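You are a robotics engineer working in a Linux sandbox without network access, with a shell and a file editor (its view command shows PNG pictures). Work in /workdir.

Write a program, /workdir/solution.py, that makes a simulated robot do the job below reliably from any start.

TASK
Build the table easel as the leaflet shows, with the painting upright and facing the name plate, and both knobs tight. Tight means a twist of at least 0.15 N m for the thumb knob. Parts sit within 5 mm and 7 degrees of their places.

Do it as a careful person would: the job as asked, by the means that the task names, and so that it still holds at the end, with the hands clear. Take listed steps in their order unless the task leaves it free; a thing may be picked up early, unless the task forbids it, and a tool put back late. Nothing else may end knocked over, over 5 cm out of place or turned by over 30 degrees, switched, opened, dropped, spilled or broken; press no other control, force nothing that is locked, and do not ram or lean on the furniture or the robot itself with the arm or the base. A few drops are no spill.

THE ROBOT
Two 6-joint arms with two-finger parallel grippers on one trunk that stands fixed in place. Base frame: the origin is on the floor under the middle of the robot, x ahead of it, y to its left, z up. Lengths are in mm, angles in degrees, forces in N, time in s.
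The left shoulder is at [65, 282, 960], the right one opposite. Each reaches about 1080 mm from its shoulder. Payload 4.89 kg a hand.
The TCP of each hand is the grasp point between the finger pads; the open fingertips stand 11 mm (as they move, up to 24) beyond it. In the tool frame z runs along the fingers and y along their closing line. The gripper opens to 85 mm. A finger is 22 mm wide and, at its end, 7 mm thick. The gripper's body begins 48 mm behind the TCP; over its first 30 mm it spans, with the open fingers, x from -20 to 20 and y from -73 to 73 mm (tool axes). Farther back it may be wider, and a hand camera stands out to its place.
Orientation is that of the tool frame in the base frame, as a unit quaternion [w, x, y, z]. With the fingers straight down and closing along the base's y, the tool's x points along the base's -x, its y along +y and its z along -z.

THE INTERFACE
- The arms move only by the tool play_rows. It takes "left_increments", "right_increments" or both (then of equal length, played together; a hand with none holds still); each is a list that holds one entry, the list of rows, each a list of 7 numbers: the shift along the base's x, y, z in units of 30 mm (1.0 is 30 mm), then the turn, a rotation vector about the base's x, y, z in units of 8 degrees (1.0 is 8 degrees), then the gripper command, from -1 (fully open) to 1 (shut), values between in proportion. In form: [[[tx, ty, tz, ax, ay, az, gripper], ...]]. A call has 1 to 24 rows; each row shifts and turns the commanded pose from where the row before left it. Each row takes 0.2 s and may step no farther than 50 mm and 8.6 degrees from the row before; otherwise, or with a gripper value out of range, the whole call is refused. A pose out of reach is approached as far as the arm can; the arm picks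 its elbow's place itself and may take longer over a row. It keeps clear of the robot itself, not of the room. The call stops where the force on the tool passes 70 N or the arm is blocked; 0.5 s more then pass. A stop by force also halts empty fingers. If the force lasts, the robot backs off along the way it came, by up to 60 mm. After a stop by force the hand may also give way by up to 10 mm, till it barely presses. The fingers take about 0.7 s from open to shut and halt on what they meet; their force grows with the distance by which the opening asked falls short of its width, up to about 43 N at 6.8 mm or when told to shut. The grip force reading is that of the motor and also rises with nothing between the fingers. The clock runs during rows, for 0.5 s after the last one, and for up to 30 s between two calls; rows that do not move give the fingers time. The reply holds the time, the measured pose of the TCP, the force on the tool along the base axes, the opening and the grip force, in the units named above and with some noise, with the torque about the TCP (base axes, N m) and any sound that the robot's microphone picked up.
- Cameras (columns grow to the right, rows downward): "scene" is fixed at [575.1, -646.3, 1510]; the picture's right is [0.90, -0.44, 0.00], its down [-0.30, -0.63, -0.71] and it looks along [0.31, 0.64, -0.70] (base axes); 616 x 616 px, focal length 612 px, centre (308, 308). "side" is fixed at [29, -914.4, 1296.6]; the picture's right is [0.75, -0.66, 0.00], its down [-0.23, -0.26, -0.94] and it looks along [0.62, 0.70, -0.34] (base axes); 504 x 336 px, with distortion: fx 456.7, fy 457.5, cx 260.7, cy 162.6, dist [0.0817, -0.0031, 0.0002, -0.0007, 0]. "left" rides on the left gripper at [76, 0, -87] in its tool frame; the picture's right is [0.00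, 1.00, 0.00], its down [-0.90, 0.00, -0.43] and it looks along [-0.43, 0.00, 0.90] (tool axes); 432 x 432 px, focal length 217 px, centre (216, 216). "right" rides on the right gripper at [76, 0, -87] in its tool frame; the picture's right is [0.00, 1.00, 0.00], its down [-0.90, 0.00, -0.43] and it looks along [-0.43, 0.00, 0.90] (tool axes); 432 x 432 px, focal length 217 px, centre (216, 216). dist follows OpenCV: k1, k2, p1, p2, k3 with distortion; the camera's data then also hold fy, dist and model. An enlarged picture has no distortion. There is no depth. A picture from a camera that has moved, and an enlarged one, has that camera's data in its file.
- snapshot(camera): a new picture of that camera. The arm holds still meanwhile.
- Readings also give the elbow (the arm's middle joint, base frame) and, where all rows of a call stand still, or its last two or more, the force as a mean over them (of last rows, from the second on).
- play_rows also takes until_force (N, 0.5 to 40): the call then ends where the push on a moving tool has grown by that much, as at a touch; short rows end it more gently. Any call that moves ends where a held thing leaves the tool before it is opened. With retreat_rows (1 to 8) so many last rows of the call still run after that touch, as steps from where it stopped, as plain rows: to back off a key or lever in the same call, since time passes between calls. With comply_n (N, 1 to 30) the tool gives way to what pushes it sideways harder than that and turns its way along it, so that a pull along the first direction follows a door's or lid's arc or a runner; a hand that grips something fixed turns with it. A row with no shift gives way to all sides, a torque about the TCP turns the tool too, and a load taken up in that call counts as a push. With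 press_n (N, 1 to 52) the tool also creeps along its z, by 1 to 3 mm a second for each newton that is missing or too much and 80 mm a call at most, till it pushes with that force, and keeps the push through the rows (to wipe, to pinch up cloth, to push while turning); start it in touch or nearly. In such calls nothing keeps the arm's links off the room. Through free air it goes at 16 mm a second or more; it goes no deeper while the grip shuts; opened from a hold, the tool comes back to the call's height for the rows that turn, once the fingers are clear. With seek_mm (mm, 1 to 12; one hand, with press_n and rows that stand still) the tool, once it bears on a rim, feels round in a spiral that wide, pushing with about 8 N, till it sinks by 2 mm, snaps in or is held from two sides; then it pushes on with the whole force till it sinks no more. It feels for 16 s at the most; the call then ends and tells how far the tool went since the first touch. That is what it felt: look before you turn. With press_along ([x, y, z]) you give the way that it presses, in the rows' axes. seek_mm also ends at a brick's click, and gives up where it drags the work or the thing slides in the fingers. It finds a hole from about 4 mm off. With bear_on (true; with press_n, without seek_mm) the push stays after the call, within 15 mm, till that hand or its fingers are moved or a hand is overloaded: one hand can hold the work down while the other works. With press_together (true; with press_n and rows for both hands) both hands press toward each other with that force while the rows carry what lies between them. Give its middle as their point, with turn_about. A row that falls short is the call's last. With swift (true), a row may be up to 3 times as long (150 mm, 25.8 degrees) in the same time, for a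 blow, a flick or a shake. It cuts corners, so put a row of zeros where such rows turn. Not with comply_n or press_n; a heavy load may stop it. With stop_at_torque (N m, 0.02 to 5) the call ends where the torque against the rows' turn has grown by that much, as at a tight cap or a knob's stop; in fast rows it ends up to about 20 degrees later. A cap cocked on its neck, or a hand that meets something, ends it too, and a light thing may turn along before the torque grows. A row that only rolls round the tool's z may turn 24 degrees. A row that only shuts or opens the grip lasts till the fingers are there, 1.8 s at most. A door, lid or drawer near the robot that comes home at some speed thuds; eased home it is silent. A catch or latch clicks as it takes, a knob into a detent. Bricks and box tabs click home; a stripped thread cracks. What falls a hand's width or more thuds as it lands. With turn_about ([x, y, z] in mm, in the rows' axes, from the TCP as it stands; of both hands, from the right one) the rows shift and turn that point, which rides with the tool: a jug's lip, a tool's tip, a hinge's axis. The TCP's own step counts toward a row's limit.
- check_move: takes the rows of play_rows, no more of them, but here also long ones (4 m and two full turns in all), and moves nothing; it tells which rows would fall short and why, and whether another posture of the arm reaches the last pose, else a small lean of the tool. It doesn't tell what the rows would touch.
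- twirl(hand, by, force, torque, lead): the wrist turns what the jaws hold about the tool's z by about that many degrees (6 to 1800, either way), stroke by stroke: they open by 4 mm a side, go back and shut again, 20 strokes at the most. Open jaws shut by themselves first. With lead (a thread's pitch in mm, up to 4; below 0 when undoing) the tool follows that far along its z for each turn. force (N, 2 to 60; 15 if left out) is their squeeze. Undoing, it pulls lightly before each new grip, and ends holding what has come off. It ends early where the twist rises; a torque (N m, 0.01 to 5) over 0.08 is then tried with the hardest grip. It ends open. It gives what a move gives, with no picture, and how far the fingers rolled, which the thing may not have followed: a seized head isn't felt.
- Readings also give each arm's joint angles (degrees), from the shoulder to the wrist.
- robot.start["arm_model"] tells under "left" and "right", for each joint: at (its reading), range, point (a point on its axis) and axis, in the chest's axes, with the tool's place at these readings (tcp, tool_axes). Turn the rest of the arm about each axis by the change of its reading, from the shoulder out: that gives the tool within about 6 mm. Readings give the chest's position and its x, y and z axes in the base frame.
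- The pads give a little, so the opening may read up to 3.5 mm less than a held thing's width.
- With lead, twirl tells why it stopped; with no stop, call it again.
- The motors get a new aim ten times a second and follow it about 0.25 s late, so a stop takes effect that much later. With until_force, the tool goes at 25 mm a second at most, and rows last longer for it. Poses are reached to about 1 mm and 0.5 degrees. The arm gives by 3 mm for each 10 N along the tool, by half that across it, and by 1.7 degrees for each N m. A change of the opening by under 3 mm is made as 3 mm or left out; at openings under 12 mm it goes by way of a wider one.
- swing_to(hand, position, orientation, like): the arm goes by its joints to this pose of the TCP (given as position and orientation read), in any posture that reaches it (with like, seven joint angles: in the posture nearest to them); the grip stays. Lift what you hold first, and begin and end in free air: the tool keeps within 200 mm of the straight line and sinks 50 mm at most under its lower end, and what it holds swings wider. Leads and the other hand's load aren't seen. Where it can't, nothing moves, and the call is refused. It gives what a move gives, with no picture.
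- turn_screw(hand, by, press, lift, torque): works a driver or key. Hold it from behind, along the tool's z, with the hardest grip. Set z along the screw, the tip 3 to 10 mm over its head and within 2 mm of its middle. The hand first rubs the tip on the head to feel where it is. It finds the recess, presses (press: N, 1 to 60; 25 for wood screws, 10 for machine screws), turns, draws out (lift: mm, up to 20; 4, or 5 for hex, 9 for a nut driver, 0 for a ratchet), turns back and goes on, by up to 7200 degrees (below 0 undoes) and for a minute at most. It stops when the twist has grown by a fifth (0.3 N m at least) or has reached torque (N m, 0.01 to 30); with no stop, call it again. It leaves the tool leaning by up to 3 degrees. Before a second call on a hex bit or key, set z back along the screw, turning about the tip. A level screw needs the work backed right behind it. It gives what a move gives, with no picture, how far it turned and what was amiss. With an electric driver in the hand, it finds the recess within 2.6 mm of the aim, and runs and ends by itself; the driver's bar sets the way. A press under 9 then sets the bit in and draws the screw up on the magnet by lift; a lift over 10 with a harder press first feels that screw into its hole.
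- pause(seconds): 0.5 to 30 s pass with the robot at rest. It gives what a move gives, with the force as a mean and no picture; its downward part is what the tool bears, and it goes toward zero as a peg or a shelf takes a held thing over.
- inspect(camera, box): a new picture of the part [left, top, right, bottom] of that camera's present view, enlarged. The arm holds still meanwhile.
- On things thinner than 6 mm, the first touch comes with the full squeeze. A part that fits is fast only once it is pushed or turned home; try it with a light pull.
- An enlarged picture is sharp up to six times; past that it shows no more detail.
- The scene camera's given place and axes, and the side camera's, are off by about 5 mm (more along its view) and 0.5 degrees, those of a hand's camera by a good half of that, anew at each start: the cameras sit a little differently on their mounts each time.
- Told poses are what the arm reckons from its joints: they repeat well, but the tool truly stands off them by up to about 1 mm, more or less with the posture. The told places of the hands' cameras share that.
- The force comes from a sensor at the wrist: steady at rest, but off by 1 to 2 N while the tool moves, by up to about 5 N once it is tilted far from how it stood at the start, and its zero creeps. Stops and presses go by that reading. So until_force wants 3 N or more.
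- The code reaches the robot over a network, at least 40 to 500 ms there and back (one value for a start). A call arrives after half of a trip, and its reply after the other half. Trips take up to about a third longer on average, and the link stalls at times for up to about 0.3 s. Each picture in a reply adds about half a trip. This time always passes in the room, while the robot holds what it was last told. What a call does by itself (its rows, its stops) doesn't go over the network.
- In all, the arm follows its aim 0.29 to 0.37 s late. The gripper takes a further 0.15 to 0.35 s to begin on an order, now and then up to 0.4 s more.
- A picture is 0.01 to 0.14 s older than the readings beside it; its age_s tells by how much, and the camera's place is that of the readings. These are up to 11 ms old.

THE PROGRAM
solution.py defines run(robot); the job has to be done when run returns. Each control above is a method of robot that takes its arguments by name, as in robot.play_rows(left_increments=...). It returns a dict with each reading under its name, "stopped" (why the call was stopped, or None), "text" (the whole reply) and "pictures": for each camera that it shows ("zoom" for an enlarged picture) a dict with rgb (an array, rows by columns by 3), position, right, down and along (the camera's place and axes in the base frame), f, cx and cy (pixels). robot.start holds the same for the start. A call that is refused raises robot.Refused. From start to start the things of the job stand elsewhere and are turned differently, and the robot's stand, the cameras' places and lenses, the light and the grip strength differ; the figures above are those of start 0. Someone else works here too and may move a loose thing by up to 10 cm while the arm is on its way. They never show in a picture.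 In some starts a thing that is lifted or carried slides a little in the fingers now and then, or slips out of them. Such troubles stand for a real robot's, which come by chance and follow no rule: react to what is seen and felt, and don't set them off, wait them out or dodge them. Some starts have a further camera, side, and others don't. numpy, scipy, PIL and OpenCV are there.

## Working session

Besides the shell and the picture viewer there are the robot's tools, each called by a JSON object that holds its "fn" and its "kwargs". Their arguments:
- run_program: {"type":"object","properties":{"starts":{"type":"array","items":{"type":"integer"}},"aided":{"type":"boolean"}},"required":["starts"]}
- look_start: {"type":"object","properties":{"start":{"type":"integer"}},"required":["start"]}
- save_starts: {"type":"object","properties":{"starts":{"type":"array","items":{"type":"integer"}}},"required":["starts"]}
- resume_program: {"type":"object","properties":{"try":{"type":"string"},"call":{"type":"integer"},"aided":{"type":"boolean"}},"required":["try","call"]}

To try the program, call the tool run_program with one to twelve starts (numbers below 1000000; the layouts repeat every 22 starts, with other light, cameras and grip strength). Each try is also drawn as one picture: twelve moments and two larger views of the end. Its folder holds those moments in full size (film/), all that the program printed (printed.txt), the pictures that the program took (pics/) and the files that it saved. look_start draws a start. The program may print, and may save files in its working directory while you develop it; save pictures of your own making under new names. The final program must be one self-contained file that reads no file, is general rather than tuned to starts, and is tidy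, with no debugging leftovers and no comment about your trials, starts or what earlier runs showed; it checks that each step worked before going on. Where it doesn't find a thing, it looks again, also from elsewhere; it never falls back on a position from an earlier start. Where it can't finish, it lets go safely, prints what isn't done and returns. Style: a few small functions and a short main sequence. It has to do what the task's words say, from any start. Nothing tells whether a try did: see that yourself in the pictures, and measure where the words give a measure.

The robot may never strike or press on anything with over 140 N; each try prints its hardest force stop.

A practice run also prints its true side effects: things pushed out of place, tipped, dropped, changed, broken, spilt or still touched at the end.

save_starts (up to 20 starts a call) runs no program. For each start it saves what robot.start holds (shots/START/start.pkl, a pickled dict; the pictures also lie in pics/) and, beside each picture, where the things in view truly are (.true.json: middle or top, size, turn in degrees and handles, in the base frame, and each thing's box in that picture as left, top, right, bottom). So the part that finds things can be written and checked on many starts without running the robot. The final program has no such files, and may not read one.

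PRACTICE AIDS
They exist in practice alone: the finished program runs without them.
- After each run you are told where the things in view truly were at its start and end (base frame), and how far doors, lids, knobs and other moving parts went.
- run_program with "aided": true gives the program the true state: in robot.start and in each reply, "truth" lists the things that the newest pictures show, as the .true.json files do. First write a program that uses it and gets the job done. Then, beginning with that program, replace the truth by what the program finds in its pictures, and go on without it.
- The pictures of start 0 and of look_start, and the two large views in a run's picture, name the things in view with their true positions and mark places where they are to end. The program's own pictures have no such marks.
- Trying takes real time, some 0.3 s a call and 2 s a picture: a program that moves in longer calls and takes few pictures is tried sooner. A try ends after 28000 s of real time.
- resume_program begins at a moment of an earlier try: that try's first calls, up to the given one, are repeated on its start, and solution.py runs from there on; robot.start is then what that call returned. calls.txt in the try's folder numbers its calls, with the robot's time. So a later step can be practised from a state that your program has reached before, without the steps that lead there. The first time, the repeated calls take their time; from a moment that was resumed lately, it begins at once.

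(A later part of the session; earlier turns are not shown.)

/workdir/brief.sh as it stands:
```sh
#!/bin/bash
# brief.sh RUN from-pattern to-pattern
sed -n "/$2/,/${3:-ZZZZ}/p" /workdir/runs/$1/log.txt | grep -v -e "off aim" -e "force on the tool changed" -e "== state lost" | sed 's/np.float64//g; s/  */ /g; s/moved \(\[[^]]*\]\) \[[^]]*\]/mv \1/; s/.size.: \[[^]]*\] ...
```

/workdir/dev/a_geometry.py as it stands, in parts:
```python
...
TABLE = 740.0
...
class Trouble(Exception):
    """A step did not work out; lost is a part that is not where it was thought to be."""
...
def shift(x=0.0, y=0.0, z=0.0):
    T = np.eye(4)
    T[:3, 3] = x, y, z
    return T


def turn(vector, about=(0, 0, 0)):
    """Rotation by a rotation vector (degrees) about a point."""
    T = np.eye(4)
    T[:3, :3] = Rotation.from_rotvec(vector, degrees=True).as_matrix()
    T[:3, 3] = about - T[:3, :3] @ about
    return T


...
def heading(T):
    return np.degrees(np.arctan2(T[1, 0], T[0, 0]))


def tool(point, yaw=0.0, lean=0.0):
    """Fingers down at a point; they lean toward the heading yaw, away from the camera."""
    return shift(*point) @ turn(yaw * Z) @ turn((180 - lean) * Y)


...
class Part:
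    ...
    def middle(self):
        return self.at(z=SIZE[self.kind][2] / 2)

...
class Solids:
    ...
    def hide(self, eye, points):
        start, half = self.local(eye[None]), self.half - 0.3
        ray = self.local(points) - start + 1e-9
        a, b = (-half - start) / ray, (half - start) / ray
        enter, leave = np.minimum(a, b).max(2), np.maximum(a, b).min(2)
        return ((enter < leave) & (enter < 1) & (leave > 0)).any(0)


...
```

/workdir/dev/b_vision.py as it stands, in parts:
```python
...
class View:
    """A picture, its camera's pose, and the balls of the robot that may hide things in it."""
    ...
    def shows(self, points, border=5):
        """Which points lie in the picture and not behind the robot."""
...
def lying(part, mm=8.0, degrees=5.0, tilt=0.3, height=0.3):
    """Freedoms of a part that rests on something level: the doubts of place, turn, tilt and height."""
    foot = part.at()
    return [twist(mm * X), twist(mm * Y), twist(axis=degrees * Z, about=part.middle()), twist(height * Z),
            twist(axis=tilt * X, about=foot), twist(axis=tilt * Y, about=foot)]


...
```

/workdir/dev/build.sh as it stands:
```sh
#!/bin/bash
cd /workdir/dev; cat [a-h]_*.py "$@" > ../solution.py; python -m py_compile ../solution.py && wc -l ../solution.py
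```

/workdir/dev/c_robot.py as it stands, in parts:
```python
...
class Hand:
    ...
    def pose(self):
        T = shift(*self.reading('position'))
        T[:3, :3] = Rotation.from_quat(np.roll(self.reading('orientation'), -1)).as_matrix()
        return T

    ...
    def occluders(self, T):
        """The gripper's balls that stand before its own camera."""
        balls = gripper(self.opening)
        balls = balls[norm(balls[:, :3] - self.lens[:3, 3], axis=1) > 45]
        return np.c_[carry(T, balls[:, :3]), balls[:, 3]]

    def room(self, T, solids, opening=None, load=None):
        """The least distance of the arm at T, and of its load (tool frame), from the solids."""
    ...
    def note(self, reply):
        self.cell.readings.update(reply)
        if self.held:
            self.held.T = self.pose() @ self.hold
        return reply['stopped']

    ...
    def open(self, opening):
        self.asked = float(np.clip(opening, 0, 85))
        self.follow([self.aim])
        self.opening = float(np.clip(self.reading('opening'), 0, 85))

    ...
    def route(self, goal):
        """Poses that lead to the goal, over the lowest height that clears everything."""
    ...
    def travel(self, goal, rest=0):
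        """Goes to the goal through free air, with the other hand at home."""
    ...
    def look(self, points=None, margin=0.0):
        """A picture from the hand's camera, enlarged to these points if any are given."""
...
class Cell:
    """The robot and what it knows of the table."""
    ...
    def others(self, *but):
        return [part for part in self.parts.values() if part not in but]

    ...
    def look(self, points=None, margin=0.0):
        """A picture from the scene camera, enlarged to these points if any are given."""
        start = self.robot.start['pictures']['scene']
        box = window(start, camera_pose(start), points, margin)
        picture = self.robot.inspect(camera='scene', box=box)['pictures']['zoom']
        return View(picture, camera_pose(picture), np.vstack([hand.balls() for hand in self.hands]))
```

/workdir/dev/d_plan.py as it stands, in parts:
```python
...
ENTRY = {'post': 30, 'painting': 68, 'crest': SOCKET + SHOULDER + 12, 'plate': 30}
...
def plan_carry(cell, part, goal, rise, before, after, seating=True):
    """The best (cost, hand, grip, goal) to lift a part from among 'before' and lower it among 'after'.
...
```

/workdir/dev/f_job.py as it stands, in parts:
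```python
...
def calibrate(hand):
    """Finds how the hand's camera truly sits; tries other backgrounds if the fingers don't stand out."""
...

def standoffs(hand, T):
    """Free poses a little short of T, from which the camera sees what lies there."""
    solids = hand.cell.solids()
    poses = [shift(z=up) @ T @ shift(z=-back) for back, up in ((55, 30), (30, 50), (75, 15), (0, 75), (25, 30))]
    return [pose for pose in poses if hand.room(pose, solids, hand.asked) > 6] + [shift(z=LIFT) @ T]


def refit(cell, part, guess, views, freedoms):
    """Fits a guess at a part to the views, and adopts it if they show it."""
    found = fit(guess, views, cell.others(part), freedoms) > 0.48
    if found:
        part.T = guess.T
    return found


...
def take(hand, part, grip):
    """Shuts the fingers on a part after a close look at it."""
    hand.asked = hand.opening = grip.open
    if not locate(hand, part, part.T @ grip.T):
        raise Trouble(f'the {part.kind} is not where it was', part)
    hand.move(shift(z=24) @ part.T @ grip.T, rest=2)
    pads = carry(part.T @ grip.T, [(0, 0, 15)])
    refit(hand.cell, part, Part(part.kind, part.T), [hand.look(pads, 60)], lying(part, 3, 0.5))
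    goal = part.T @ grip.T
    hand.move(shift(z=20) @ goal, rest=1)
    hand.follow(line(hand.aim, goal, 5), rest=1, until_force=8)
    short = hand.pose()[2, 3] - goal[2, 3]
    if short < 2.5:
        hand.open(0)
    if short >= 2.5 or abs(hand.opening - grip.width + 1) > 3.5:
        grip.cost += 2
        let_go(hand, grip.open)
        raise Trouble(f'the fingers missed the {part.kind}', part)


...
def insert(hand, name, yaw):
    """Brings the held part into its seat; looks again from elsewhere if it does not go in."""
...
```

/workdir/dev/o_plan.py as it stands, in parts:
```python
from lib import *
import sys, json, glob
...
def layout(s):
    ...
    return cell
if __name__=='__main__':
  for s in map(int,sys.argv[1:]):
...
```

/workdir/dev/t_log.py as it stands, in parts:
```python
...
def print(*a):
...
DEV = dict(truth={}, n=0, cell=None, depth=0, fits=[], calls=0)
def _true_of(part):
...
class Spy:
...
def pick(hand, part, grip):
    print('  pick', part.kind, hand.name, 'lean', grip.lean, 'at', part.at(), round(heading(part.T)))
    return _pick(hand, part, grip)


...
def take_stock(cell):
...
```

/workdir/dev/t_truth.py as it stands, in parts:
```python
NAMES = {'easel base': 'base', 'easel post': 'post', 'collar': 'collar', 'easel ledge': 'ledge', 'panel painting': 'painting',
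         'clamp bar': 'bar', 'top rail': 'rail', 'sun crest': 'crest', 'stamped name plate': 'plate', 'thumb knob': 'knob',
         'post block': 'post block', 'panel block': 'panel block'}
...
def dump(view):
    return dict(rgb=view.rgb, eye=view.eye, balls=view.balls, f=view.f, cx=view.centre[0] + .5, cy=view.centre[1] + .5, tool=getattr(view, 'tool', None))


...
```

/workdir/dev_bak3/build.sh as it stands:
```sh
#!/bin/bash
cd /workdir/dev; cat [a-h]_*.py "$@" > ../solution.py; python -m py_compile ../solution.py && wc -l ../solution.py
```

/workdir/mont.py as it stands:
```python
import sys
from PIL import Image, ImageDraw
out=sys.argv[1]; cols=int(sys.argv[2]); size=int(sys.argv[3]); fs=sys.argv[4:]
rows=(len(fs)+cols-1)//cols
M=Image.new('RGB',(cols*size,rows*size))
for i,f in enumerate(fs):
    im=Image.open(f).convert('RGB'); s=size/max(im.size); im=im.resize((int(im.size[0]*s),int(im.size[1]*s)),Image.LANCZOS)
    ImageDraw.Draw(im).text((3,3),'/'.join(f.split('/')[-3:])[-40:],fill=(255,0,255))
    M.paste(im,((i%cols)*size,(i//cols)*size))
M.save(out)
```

```bash
cd /workdir; ./brief.sh 018_start7 stock "state collar 2" | head -50; echo ......; ./brief.sh 018_start7 "state collar 2" | cut -c1-130 | head -100
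```

```text
 stock [((1.2), 'painting'), ((1.1), 'base'), ((1.1), 'bar'), ((1.0), 'rail')] 16 table [ 577.5 -555. 1023.3 695. ]
 pick ledge left lean 0 at [766.28 158.26 740.55] 89
 fit#2 [17] t=54 locate ledge q=0.99 mv [0.08 0.05 0.28] err [0.34 0.35 0.83] yaw 89.3/-91.0 z[740.0, 758.0]
 fit#3 [19] t=56 take ledge q=0.26 mv [-3.27 0.16 0.06] err [16.07 92.52 0.89] yaw 89.7/-90.0 z[740.0, 758.0]
Trying again: the fingers missed the ledge.
 stock [((1.7), 'painting'), ((1.2), 'rail'), ((1.2), 'collar 2'), ((1.1), 'panel block')] 16 table [ 577.5 -555. 1023.2 695. ]
 pick ledge right lean 0 at [747.06 65.99 740.54] 90
 fit#5 [43] t=116 locate ledge q=0.98 mv [-2.02 0.35 -0.06] err [-2. 0.3 0.47] yaw 89.9/-90.0 z[740.0, 758.0]
 fit#6 [45] t=118 take ledge q=1.00 mv [ 0.12 0.13 -0.04] err [-1.85 0.45 0.43] yaw 89.9/-90.0 z[740.0, 758.0]
 fit#7 [51] t=127 check_hold ledge q=0.96 mv [ 0. -0. 0.03] err [-1.58 -0.28 1.02] yaw 90.2/-90.0 z[768.0, 787.0]
 drag base [907.13 79.29 740.75] -97 -> [780. 40.] -67
 fit#8 [58] t=143 locate base q=0.90 mv [0.76 0.18 0. ] err [ 0.9 -0.53 0.75] yaw -96.9/-97.0 z[740.0, 770.0]
 fit#9 [60] t=146 take base q=0.97 mv [-0.03 0.61 0.11] err [0.88 0.13 0.86] yaw -96.8/-97.0 z[740.0, 770.0]
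 fit#10 [68] t=160 locate base q=0.92 mv [3.41 1.14 0.14] err [0.39 0.16 0.14] yaw -67.5/-67.0 z[740.0, 770.0]
== state site call 68 t 160.4
 pick post left lean 15 at [931.9 307.46 746.42] -118
 fit#11 [70] t=165 locate post q=0.88 mv [ 0.52 -0.32 0.22] err [ 0.93 -0.55 0.64] yaw -117.6/-117.0 z[746.0, 932.0]
 fit#12 [72] t=167 take post q=0.76 mv [-0.6 0.16 0.25] err [ 0.5 -0.49 0.89] yaw -117.5/-117.0 z[746.0, 932.0]
 fit#13 [79] t=178 sight_bearer base q=0.91 mv [-0.74 -0.04 0.5 ] err [-0.31 0.07 0.5 ] yaw -67.6/-67.0 z[740.0, 770.0]
 fit#14 [80] t=178 check_hold post q=0.82 mv [-0.12 0.28 -0. ] err [-1.09 -0.56 0.89] yaw -67.6/-67.0 z[792.0, 978.0]
  pecks 0.9
 fit#15 [85] t=186 check_hold post q=0.84 mv [0.06 0.22 0.04] err [-0.83 -0.68 1.33] yaw -67.6/-68.0 z[746.0, 932.0]
 shortfall 1.1
 fit#16 [89] t=191 locate post q=0.94 mv [-0.33 -0.29 0.21] err [-0.4 0.14 0.45] yaw -67.7/-68.0 z[746.0, 932.0]
== state post 1 call 89 t 191.4
 pick post left lean 15 at [982.71 405.01 745.99] -118
 fit#17 [91] t=196 locate post q=0.83 mv [ 0.5 -0.41 0.25] err [ 0.7 -1.12 0.24] yaw -117.4/-117.0 z[746.0, 932.0]
 fit#18 [93] t=198 take post q=0.82 mv [-0.65 0.12 0.34] err [ 0.35 -1.13 0.58] yaw -117.4/-117.0 z[746.0, 932.0]
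 fit#19 [100] t=209 sight_bearer base q=0.93 mv [-0.08 -0.47 -0.09] err [-0.44 -0.32 -0.09] yaw -67.6/-67.0 z[740.0, 770.0]
 fit#20 [101] t=209 check_hold post q=0.82 mv [-0.25 0.53 0.15] err [-1.13 -0.92 1.1 ] yaw -67.8/-67.0 z[793.0, 979.0]
  pecks 1.6
 fit#21 [106] t=218 check_hold post q=0.85 mv [-0.04 -0.04 -0.01] err [-0.77 -1.07 1.57] yaw -67.7/-68.0 z[746.0, 932.0]
 shortfall 2.0
 fit#22 [110] t=223 locate post q=0.90 mv [0.07 0.34 0.22] err [-0.13 0.06 -0.18] yaw -67.6/-67.0 z[746.0, 932.0]
== state post 2 call 110 t 222.9
 pick collar right lean 35 at [696.51 10.86 740.85] 11
 fit#23 [114] t=232 locate collar q=0.84 mv [-0.46 -0.03 0.42] err [-1.05 -0.19 1.27] yaw 11.1/-169.0 z[740.0, 760.0]
 fit#24 [116] t=235 take collar q=0.91 mv [-0.45 -0.05 0.11] err [-1.52 -0.23 1.38] yaw 11.3/-169.0 z[740.0, 760.0]
 fit#25 [122] t=245 sight_bearer post q=0.82 mv [-1.23 0.1 0.62] err [-0.89 0.29 0.62] yaw -67.1/-68.0 z[746.0, 932.0]
 fit#26 [123] t=245 check_hold collar q=0.76 mv [ 0.04 0.08 -0.05] err [-0.81 0.46 0.88] yaw 22.1/-158.0 z[949.0, 969.0]
  pecks 0.2
 fit#27 [129] t=261 check_hold collar q=0.76 mv [ 0.24 0.19 -0.09] err [-0.09 0.58 1.06] yaw 22.9/-157.0 z[770.0, 790.0]
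 shortfall 1.3
 fit#28 [133] t=268 locate collar q=0.66 mv [ 1.68 -0.03 0.23] err [0.3 0.23 0.23] yaw 22.4/-157.0 z[770.0, 790.0]
== state collar 1 call 133 t 268.0
 pick collar right lean 35 at [703.7 220.5 741.01] 7
 fit#29 [136] t=275 locate collar q=0.85 mv [-0.99 -0.14 0.35] err [-1.36 0.33 1.36] yaw 7.1/97.0 z[740.0, 760.0]
 fit#30 [138] t=277 take collar q=0.92 mv [ 0.31 0.14 -0.17] err [-1.06 0.48 1.19] yaw 7.3/97.0 z[740.0, 760.0]
 fit#31 [144] t=287 sight_bearer post q=0.82 mv [-2.08 0.06 0.54] err [-1.17 0.19 0.54] yaw -67.2/-67.0 z[746.0, 932.0]
 fit#32 [145] t=287 check_hold collar q=0.73 mv [-0.05 -0. 0.02] err [-0.31 -0.53 1.49] yaw 22.1/113.0 z[952.0, 973.0]
......
== state collar 2 call 155 t 309.6
 pick ledge left lean 0 at [625. 75. 740.] 90
 fit#35 [158] t=320 locate ledge q=0.90 mv [-0.51 0.54 0.21] err [0.5 0.56 0.21] yaw 90.1/-90.0 z[740.0, 758.0]
 fit#36 [160] t=322 take ledge q=0.99 mv [-0.05 -0.56 0.55] err [0.46 0.05 0.76] yaw 90.1/-90.0 z[740.0, 758.0]
 fit#37 [166] t=332 sight_bearer post q=0.94 mv [-0.89 0.47 1.18] err [-0.62 0.63 1.17] yaw -67.7/-68.0 z[746.0, 932.0]
 fit#38 [168] t=335 sight_bearer post q=0.83 mv [ 0.3 -0.11 0.99] err [ 0.81 -0.5 0.99] yaw -67.5/-67.0 z[746.0, 932.0]
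 fit#39 [169] t=335 check_hold ledge q=0.98 mv [-0.07 -0.12 0.28] err [0.03 0.19 1.21] yaw 112.4/-68.0 z[953.0, 972.0]
  pecks 0.6
 fit#40 [175] t=349 check_hold ledge q=0.98 mv [ 0. 0. -0.] err [0.47 0.51 1.08] yaw 111.9/-68.0 z[790.0, 808.0]
 shortfall 1.8
 fit#41 [179] t=355 locate ledge q=0.88 mv [ 1.06 -0.61 0.38] err [-0.04 0.41 0.38] yaw 111.9/-68.0 z[790.0, 808.0]
== state ledge call 179 t 355.4
 pick painting right lean 15 at [ 965.04 -211.35 747.07] -117
 fit#42 [182] t=364 locate painting q=0.96 mv [-1.37 -0.49 0.07] err [-2.43 -1.11 1.14] yaw -116.2/-116.0 z[746.0, 836.0]
 fit#43 [184] t=367 take painting q=0.84 mv [ 0.65 0.3 -0.03] err [-1.78 -0.81 1.11] yaw -116.2/-116.0 z[746.0, 836.0]
 fit#44 [191] t=378 sight_bearer ledge q=0.89 mv [-1.97 -0.37 0.93] err [-2. -0.01 0.93] yaw 112.0/-68.0 z[790.0, 808.0]
 fit#45 [192] t=378 check_hold painting q=0.97 mv [-0.08 -0.05 0. ] err [-2.11 -0.97 1.45] yaw -68.2/-68.0 z[829.0, 919.0]
  pecks 12.0
 fit#46 [197] t=385 check_hold painting q=0.83 mv [-0.11 0.42 -0.3 ] err [-1.74 -1.47 2.64] yaw -68.2/-68.0 z[797.0, 898.0]
 shortfall 13.3
  pecks 1.9
 fit#47 [201] t=390 check_hold painting q=0.91 mv [-0.51 -0.04 -0.1 ] err [-1.1 -2.31 2.54] yaw -68.1/-68.0 z[796.0, 886.0]
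 shortfall 3.0
 fit#48 [205] t=396 locate painting q=0.91 mv [-0.24 2.29 0.13] err [-2.18 0.33 0.13] yaw -68.1/-68.0 z[796.0, 886.0]
== state painting call 205 t 395.6
 pick bar left lean 0 at [700.98 403.7 740.41] 89
 fit#49 [209] t=406 locate bar q=0.97 mv [-0.73 -0.54 0.39] err [ 0.17 -0.86 0.8 ] yaw 89.1/89.0 z[740.0, 756.0]
 fit#50 [211] t=408 take bar q=1.00 mv [-0.13 -0.07 0.24] err [ 0.04 -0.94 1.04] yaw 89.1/89.0 z[740.0, 756.0]
 fit#51 [218] t=422 sight_bearer post q=0.94 mv [-0.98 0.51 0.8 ] err [-0.23 -0.29 0.79] yaw -67.9/-68.0 z[746.0, 932.0]
 fit#52 [220] t=425 sight_bearer post q=0.84 mv [-0.81 -1.24 1.03] err [-0.43 0.04 0.98] yaw -67.8/-67.0 z[746.0, 932.0]
 fit#53 [221] t=425 check_hold bar q=0.97 mv [-0.04 0.05 -0.31] err [0.05 0.35 1.98] yaw -67.6/-68.0 z[952.0, 969.0]
  pecks 1.5
 fit#54 [226] t=434 check_hold bar q=0.96 mv [-0.08 0.12 0.05] err [-0.38 0.63 1.61] yaw -68.5/-68.0 z[877.0, 893.0]
 shortfall 2.1
 fit#55 [231] t=441 locate bar q=0.93 mv [-0.2 0.65 0.24] err [0.65 0.27 0.24] yaw -68.5/-68.0 z[877.0, 893.0]
== state bar call 231 t 441.1
 pick rail left lean 0 at [ 684.28 -197.12 740.89] 126
 fit#56 [233] t=445 locate rail q=0.95 mv [0.31 0.08 0.04] err [-0.43 -0.02 0.93] yaw 126.2/126.0 z[740.0, 752.0]
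 fit#57 [235] t=447 take rail q=0.89 mv [ 0.28 -0.25 -0.09] err [-0.16 -0.26 0.85] yaw 126.2/126.0 z[740.0, 752.0]
 fit#58 [241] t=457 sight_bearer post q=0.89 mv [-1.38 0.47 1.05] err [-0.24 -0.23 1.05] yaw -67.7/-68.0 z[746.0, 932.0]
 fit#59 [243] t=459 sight_bearer post q=0.80 mv [-4.25 -2.55 1.1 ] err [-0.3 -0.08 1.06] yaw -67.9/-68.0 z[746.0, 932.0]
 fit#60 [244] t=459 check_hold rail q=0.96 mv [0. 0.02 0.07] err [0.48 0.04 1.13] yaw 110.8/111.0 z[952.0, 966.0]
  pecks 1.0
 fit#61 [249] t=468 check_hold rail q=0.90 mv [ 0.06 0.01 -0.1 ] err [0.65 0.34 1.1 ] yaw 110.8/111.0 z[912.0, 924.0]
 shortfall 1.5
 fit#62 [253] t=473 locate rail q=0.87 mv [ 1.36 -0.64 0.3 ] err [0.77 0.15 0.3 ] yaw 110.9/111.0 z[912.0, 924.0]
== state rail call 253 t 472.9
 pick knob right lean 0 at [ 676.06 -414.95 740.15] 2
 fit#63 [256] t=480 locate knob q=0.98 mv [0.14 0.01 0.25] err [0.19 0.06 0.4 ] yaw -6.0/129.0 z[740.0, 760.0]
 fit#64 [258] t=482 take knob q=0.96 mv [0.07 0.15 0.1 ] err [0.26 0.21 0.5 ] yaw -6.0/129.0 z[740.0, 760.0]
 fit#65 [265] t=494 sight_bearer rail q=0.74 mv [-0.57 -1.2 0.71] err [ 0.22 -1.06 0.71] yaw 111.0/111.0 z[912.0, 924.0]
 fit#66 [266] t=494 sight_bearer post q=0.85 mv [-0.09 0.06 0.02] err [ 0.59 -2.19 0.02] yaw -67.7/-68.0 z[746.0, 932.0]
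 fit#67 [267] t=494 check_hold knob q=0.92 mv [0.03 0.11 0.12] err [-0.01 -1.31 0.94] yaw -68.3/67.0 z[954.0, 974.0]
  pecks 0.6 6.6
 twirl 970.0 6 None 570.8 [826.4, -39.5, 956.2]
 twirl 900.0 6 None 635.2 [826.6, -39.0, 954.3]
 [277] stop: the twist at the wrist rose to the torque asked for F [0.4, -1.2, 0.8] M [0.15, 0.02, -0.03] op 40.0
 twirl 318.0 4 the twist at the wrist rose to the torque asked for 672.6 [826.7, -39.9, 954.7]
 fit#68 [281] t=677 locate knob q=0.87 mv [1.71 0.97 0.3 ] err [ 0.32 -1.2 0.3 ] yaw -65.1/40.0 z[924.0, 944.0]
== state knob 1 call 281 t 676.9
 pick knob right lean 0 at [ 812.64 -251.59 740.46] 2
 fit#69 [283] t=682 locate knob q=0.95 mv [0.19 0.46 0.23] err [-0.16 -0.13 0.68] yaw 1.7/-73.0 z[740.0, 760.0]
 fit#70 [285] t=684 take knob q=0.97 mv [-0.06 -0.29 0.01] err [-0.22 -0.42 0.7 ] yaw 1.7/-73.0 z[740.0, 760.0]
 fit#71 [291] t=692 check_hold knob q=0.97 mv [-0.01 0.01 0.01] err [-0.29 0.13 0.56] yaw 2.1/-73.0 z[770.0, 790.0]
 pick knob left lean 0 at [ 750. -175. 740.] 2
 fit#72 [298] t=709 locate knob q=0.93 mv [ 0.18 -0.19 0.46] err [ 0.18 -0.17 0.46] yaw 2.5/-73.0 z[740.0, 760.0]
 fit#73 [300] t=711 take knob q=0.95 mv [0.31 0.07 0.38] err [ 0.48 -0.09 0.84] yaw 2.5/-73.0 z[740.0, 760.0]
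 fit#74 [307] t=723 sight_bearer rail q=0.87 mv [-3.91 0.49 0.77] err [ 0.31 -0.57 0.77] yaw 115.0/115.0 z[912.0, 924.0]
 fit#75 [308] t=723 sight_bearer post q=0.79 mv [ 0.83 -0.25 0.04] err [-2.08 -1.09 0.04] yaw -67.9/-67.0 z[746.0, 932.0]
 fit#76 [309] t=723 check_hold knob q=0.92 mv [0.01 0.09 0.1 ] err [0.12 0.75 1.09] yaw -38.1/-113.0 z[953.0, 974.0]
  pecks 1.2 7.1
 twirl 1000.0 7 None 802.7 [754.7, 123.7, 954.2]
 twirl 900.0 6 None 868.5 [755.7, 123.5, 952.4]
 [319] stop: the twist at the wrist rose to the torque asked for F [0.6, -0.1, 0.5] M [0.01, 0.1, -0.01] op 40.0
 twirl 285.0 4 the twist at the wrist rose to the torque asked for 906.1 [756.0, 123.7, 951.7]
 fit#77 [323] t=910 locate knob q=0.71 mv [3.55 1.71 0.29] err [-0.53 -0.37 0.29] yaw -35.7/-141.0 z[924.0, 944.0]
== state knob 2 call 323 t 910.4
 pick crest left lean 15 at [957.23 356.33 757.2 ] -118
 fit#78 [325] t=916 locate crest q=0.69 mv [ 0.02 -0.08 0.28] err [ 0.07 -0.49 0.87] yaw -117.5/-117.0 z[757.0, 818.0]
 fit#79 [327] t=919 take crest q=0.86 mv [ 0.02 -0.17 0.19] err [ 0.14 -0.71 1.07] yaw -117.7/-117.0 z[757.0, 818.0]
 [332] stop: stopped in row 11 (left hand): the held thing left the tool; the comma F [0.6, 0.1, 0.1] M [-0.01, 0.09, -0.01] op 0.
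 [332] heard: ['heard: thud']
Trying again: the crest slipped out of the fingers.
 TILTED {'name': 'sun crest', 'centre': [766.0, 187.0, 763.0], 'yaw': -165.0, 'tilt': 65, 'foot_top_z': [727.0, 798.0]}
 stock [((256.5), 'crest'), ((1.6), 'rail'), ((1.5), 'knob 1'), ((1.5), 'collar 1')] 16 table [ 577.5 -552.5 1022.61 695. ]
 pick crest left lean 15 at [957.04 356.32 757.44] 63
 fit#81 [353] t=977 locate crest q=0.30 mv [2.4 2.22 0.01] err [193.33 171.68 24.85] yaw 65.7/-165.0 z[727.0, 798.0]
 fit#82 [355] t=979 locate crest q=0.25 mv [ 2. 0.81 -0.01] err [192.9 170.27 24.83] yaw 65.6/-165.0 z[727.0, 798.0]
Trying again: the crest is not where it was.
 TILTED {'name': 'sun crest', 'centre': [766.0, 187.0, 763.0], 'yaw': -165.0, 'tilt': 65, 'foot_top_z': [727.0, 798.0]}
 stock [((256.4), 'crest'), ((2.6), 'knob 1'), ((2.3), 'knob 2'), ((2.2), 'rail')] 16 table [ 577.5 -552.5 1022.31 695. ]
 pick crest left lean 15 at [956.81 356.59 757.31] 63
 fit#84 [376] t=1027 locate crest q=0.21 mv [ 2.03 1.56 -0.01] err [192.65 171.26 24.69] yaw 66.4/-165.0 z[727.0, 798.0]
 fit#85 [378] t=1029 locate crest q=0.25 mv [ 1.97 0.53 -0.04] err [192.65 170.21 24.67] yaw 65.6/-165.0 z[727.0, 798.0]
Trying again: the crest is not where it was.
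 TILTED {'name': 'sun crest', 'centre': [766.0, 187.0, 763.0], 'yaw': -165.0, 'tilt': 65, 'foot_top_z': [727.0, 798.0]}
 stock [((256.5), 'crest'), ((3.3), 'knob 1'), ((2.9), 'rail'), ((2.9), 'knob 2')] 16 table [ 577.5 -555. 1022.58 695. ]
 pick crest left lean 15 at [957.07 356.43 757.26] -117
 fit#87 [399] t=1077 locate crest q=0.21 mv [ 0.29 3.28 -0.01] err [191.3 172.79 24.64] yaw -121.0/-165.0 z[727.0, 798.0]
 fit#88 [401] t=1079 locate crest q=0.24 mv [ 1.89 0.64 -0.02] err [192.82 170.17 24.63] yaw -114.2/-165.0 z[727.0, 798.0]
```

```bash
cd /workdir/runs; for f in */log.txt; do n=$(grep -c "  pick " $f); s=$(grep -B4 "left the tool" $f | grep -o -e "stopped in row [0-9]*" -e "Trying again: .*" | tr '\n' ' '); t=$(grep "slipped" $f | sed 's/Trying again: the //; s/ slipped.*//' | tr '\n' ' '); echo "${f%/*} picks $n : $t $(grep 'left the tool' $f | grep -o 'row [0-9]*' | tr '\n' ' ')"; done; ls 018_start7 | grep -v jpg; ls 018_start7/*lost.jpg
```

```text
014_start1 picks 0 :  
014_start2 picks 0 : LOST the rail  row 5 
016_start10 picks 13 :  
016_start11 picks 13 :  row 12 row 12 row 13 row 13 
016_start15 picks 7 : bar  row 8 
016_start17 picks 13 :  
016_start5 picks 19 : rail plate  row 4 row 5 
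016_start6 picks 15 :  
016_start66 picks 15 :  
016_start67 picks 2 :  
016_start69 picks 10 :  
016_start7 picks 13 :  
016_start84 picks 12 :  
016_start9 picks 13 : bar  row 4 
018_start7 picks 18 : crest  row 11 
calls.txt
film
film.png
fits.pkl
log.txt
pics
printed.txt
solution.py
state_bar.pkl
state_collar1.pkl
state_collar2.pkl
state_knob1.pkl
state_knob2.pkl
state_ledge.pkl
state_lost4.pkl
state_lost80.pkl
state_lost83.pkl
state_lost86.pkl
state_lost89.pkl
state_lost92.pkl
state_painting.pkl
state_post1.pkl
state_post2.pkl
state_rail.pkl
state_site.pkl
018_start7/f004_lost.jpg
018_start7/f080_lost.jpg
018_start7/f083_lost.jpg
018_start7/f086_lost.jpg
018_start7/f089_lost.jpg
018_start7/f092_lost.jpg
```

```bash
cd /workdir; python mont.py /tmp/m.png 2 616 runs/018_start7/f080_lost.jpg $(ls runs/016_start15/*lost.jpg | tail -1) $(ls runs/016_start5/*lost.jpg | head -1) $(ls runs/016_start5/*lost.jpg | sed -n 2p)
```

```text
(no output)
```

View /tmp/m.png

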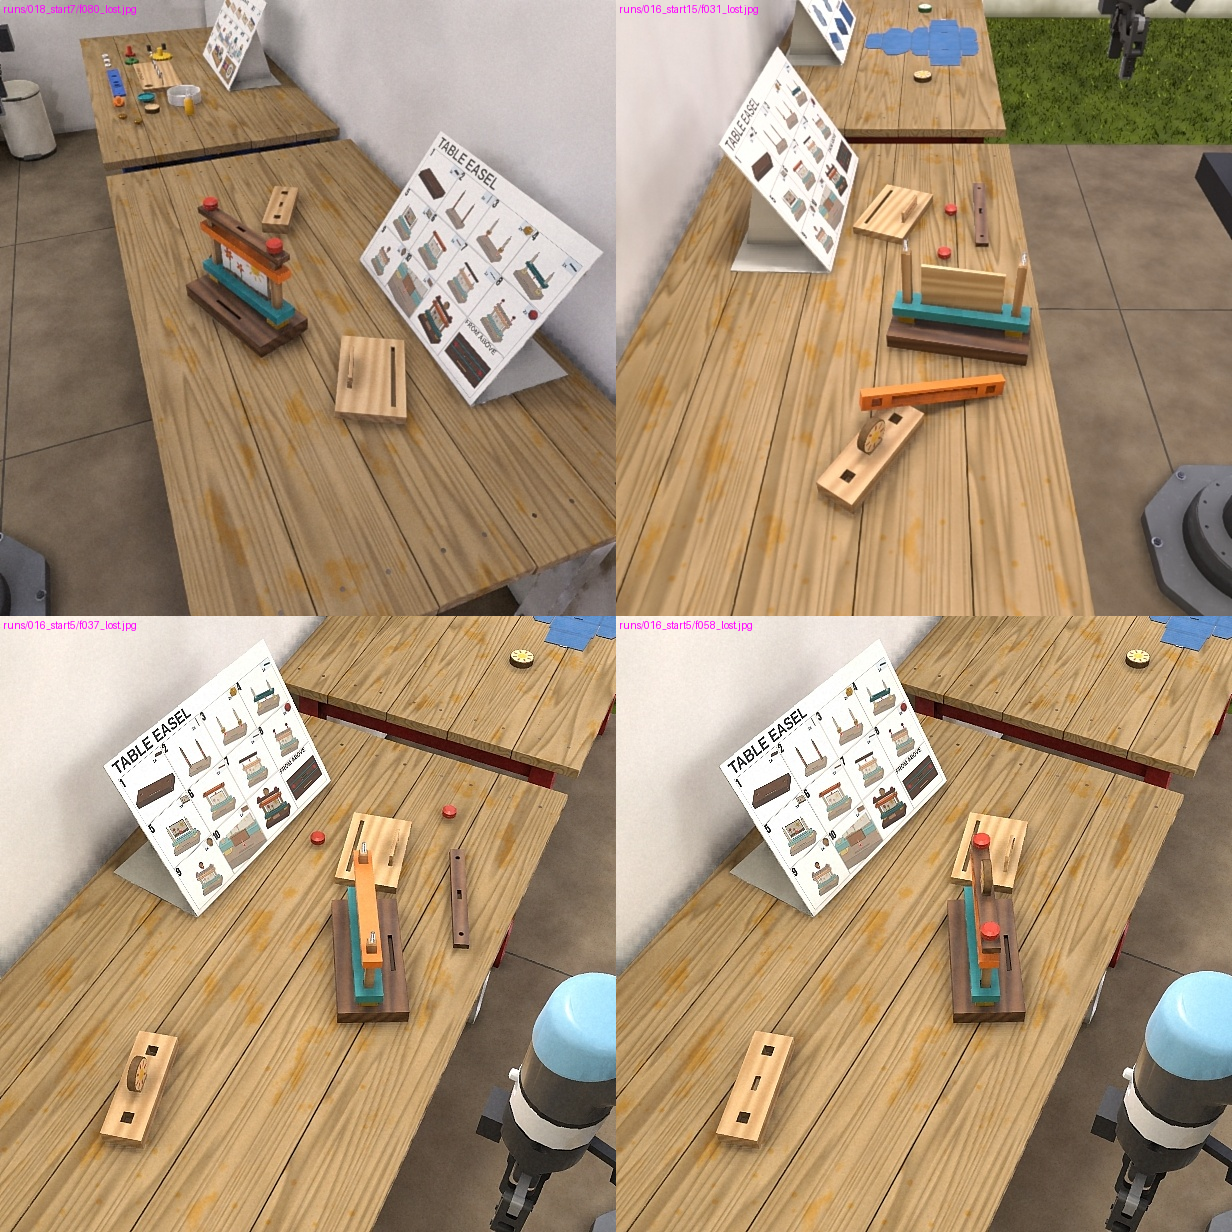

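```bash
cd /workdir/dev; python - <<'E'
s=open('f_job.py').read()
def rep(a,b):
    global s
    assert s.count(a)==1,(s.count(a),a)
    s=s.replace(a,b)
rep('''def standoffs(hand, T):''','''def look_round(cell, centre):
    """Pictures of the table round a point, from the free poses, well apart, that show it best."""
    solids, options, views = cell.solids(), [], []
    marks = centre + np.array(list(product((-90, -30, 30, 90), (-90, -30, 30, 90), [8])))
    for hand, x, y, yaw, lean in product(cell.hands, (-180, -90, 0, 90), range(-140, 141, 70), (0, 70, -70), (0, 20)):
        T = tool(centre + (x, y, 275), yaw, lean)
        if hand.room(T, solids, 85) > 25:
            view = View(hand.picture, T @ hand.lens, hand.occluders(T))
            eye = view.eye[:3, 3]
            seen = view.shows(marks, 30) & ~solids.hide(eye, marks)
            options.append([seen.mean() - norm(eye - centre) / 400 - abs(yaw) / 1000, eye, hand, T])
    for _ in range(4 if options else 0):
        _, eye, hand, T = max(options, key=lambda option: option[0])
        for option in options:
            option[0] -= max(0, 1 - norm(option[1] - eye) / 200)
        hand.travel(T, rest=2)
        views.append(hand.look(marks, 90))
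    return views


def standoffs(hand, T):''')
rep('''    refit(hand.cell, part, Part(part.kind, part.T), [hand.look(pads, 60)], lying(part, 3, 0.5))
''','''    if not refit(hand.cell, part, Part(part.kind, part.T), [hand.look(pads, 60)], lying(part, 3, 0.5)):
        grip.cost += 2
        raise Trouble(f'the {part.kind} is not where it was', part)
''')
open('f_job.py','w').write(s)
E
cat > t_drop.py <<'E'


def drop_midway(hand, goal, rng):
    path = ([hand.aim] + hand.route(goal))[:int(rng.integers(4, 13)) + 3]
    k = max(1, len(path) - 4)
    rows = [[*(d / 30).tolist(), *(r / 8).tolist(), 1 if i < k else 1 - min(85, hand.opening + 8) / 42.5] for i, (d, r) in enumerate(map(gap, path, path[1:]))]
    part, hand.held = hand.held, None
    hand.note(hand.cell.robot.play_rows(**{f'{hand.name}_increments': [rows]}))
    hand.aim = hand.pose()
    part.T = hand.aim @ hand.hold
    hand.open(85)
    return part


def run(robot):
    robot = Spy(robot)
    cell = DEV['cell'] = Cell(robot)
    rng, data = np.random.default_rng(int(abs(cell.hands[0].aim[0, 3]) * 10)), []
    for hand in cell.hands:
        calibrate(hand)
    take_stock(cell)
    site = cell.parts['base'].T
    for name in ('crest', 'plate', 'post 1', 'collar 1', 'knob 1', 'bar', 'rail', 'ledge', 'painting'):
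        try:
            part, solids = cell.parts[name], cell.solids(but=[cell.parts[name]])
            goal = shift(740, rng.uniform(-60, 60), TABLE + ENTRY[part.kind] + 22) @ turn((heading(part.T) + rng.uniform(-40, 40)) * Z)
            _, hand, grip, goal = plan_carry(cell, part, goal, 10, solids, cell.solids(but=cell.others()), seating=False)
            if hand is None:
                continue
            pick(hand, part, grip)
            drop_midway(hand, goal @ grip.T, rng)
            del cell.parts[name]
            views = look_round(cell, np.r_[part.middle()[:2], TABLE])
            robot.pause(seconds=0.5)
            data.append(dict(name=name, last=part.T, views=[dump(v) for v in views], truth=[t for t in DEV['truth'].values() if t['name'] in NAMES],
                             parts={n: (p.kind, p.T) for n, p in cell.parts.items()}, table=cell.table))
            pickle.dump(data, open('drops.pkl', 'wb'))
            print('dropped', name, part.middle(), _true_of(part))
        except Trouble as e:
            print('trouble', name, e)
            for hand in cell.hands:
                hand.held = None
                hand.open(85)
E
./build.sh t_truth.py t_log.py t_drop.py; python - <<'E'
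exec(open('/workdir/dev/o_plan.py').read().split("if __name__")[0].replace("from lib import *","import sys; sys.path.insert(0,'/workdir/dev'); from lib import *"))
cell=layout(5)
for h in cell.hands:
    h.travel=lambda T,rest=0,h=h: print(h.name,(T@h.lens)[:3,3],round(heading(T)))
    h.look=lambda *a:None
for c in ((760,200),(1000,0),(620,-500)):
    t=time.time(); look_round(cell,np.r_[c,740.]); print(c,time.time()-t)
E
```

```text
1576 ../solution.py
left [ 683.5  200.6 1101.9] 180
left [ 824.4   342.09 1101.9 ] 110
left [ 568.39  340.6  1070.49] 180
left [ 823.27   58.32 1101.9 ] -110
(760, 200) 0.14129304885864258
left [ 808.39    0.6  1070.49] 180
right [ 876.07 -234.97 1071.62] -110
left [ 875.81  165.69 1070.49] 110
left [ 718.39 -139.4  1070.49] 180
(1000, 0) 0.06772923469543457
right [ 544.6 -500.6 1102.7] 180
right [ 684.78 -641.06 1102.7 ] -110
right [ 683.65 -359.35 1102.7 ] 110
right [ 339.15 -500.6  1071.62] 180
(620, -500) 0.13040637969970703
```

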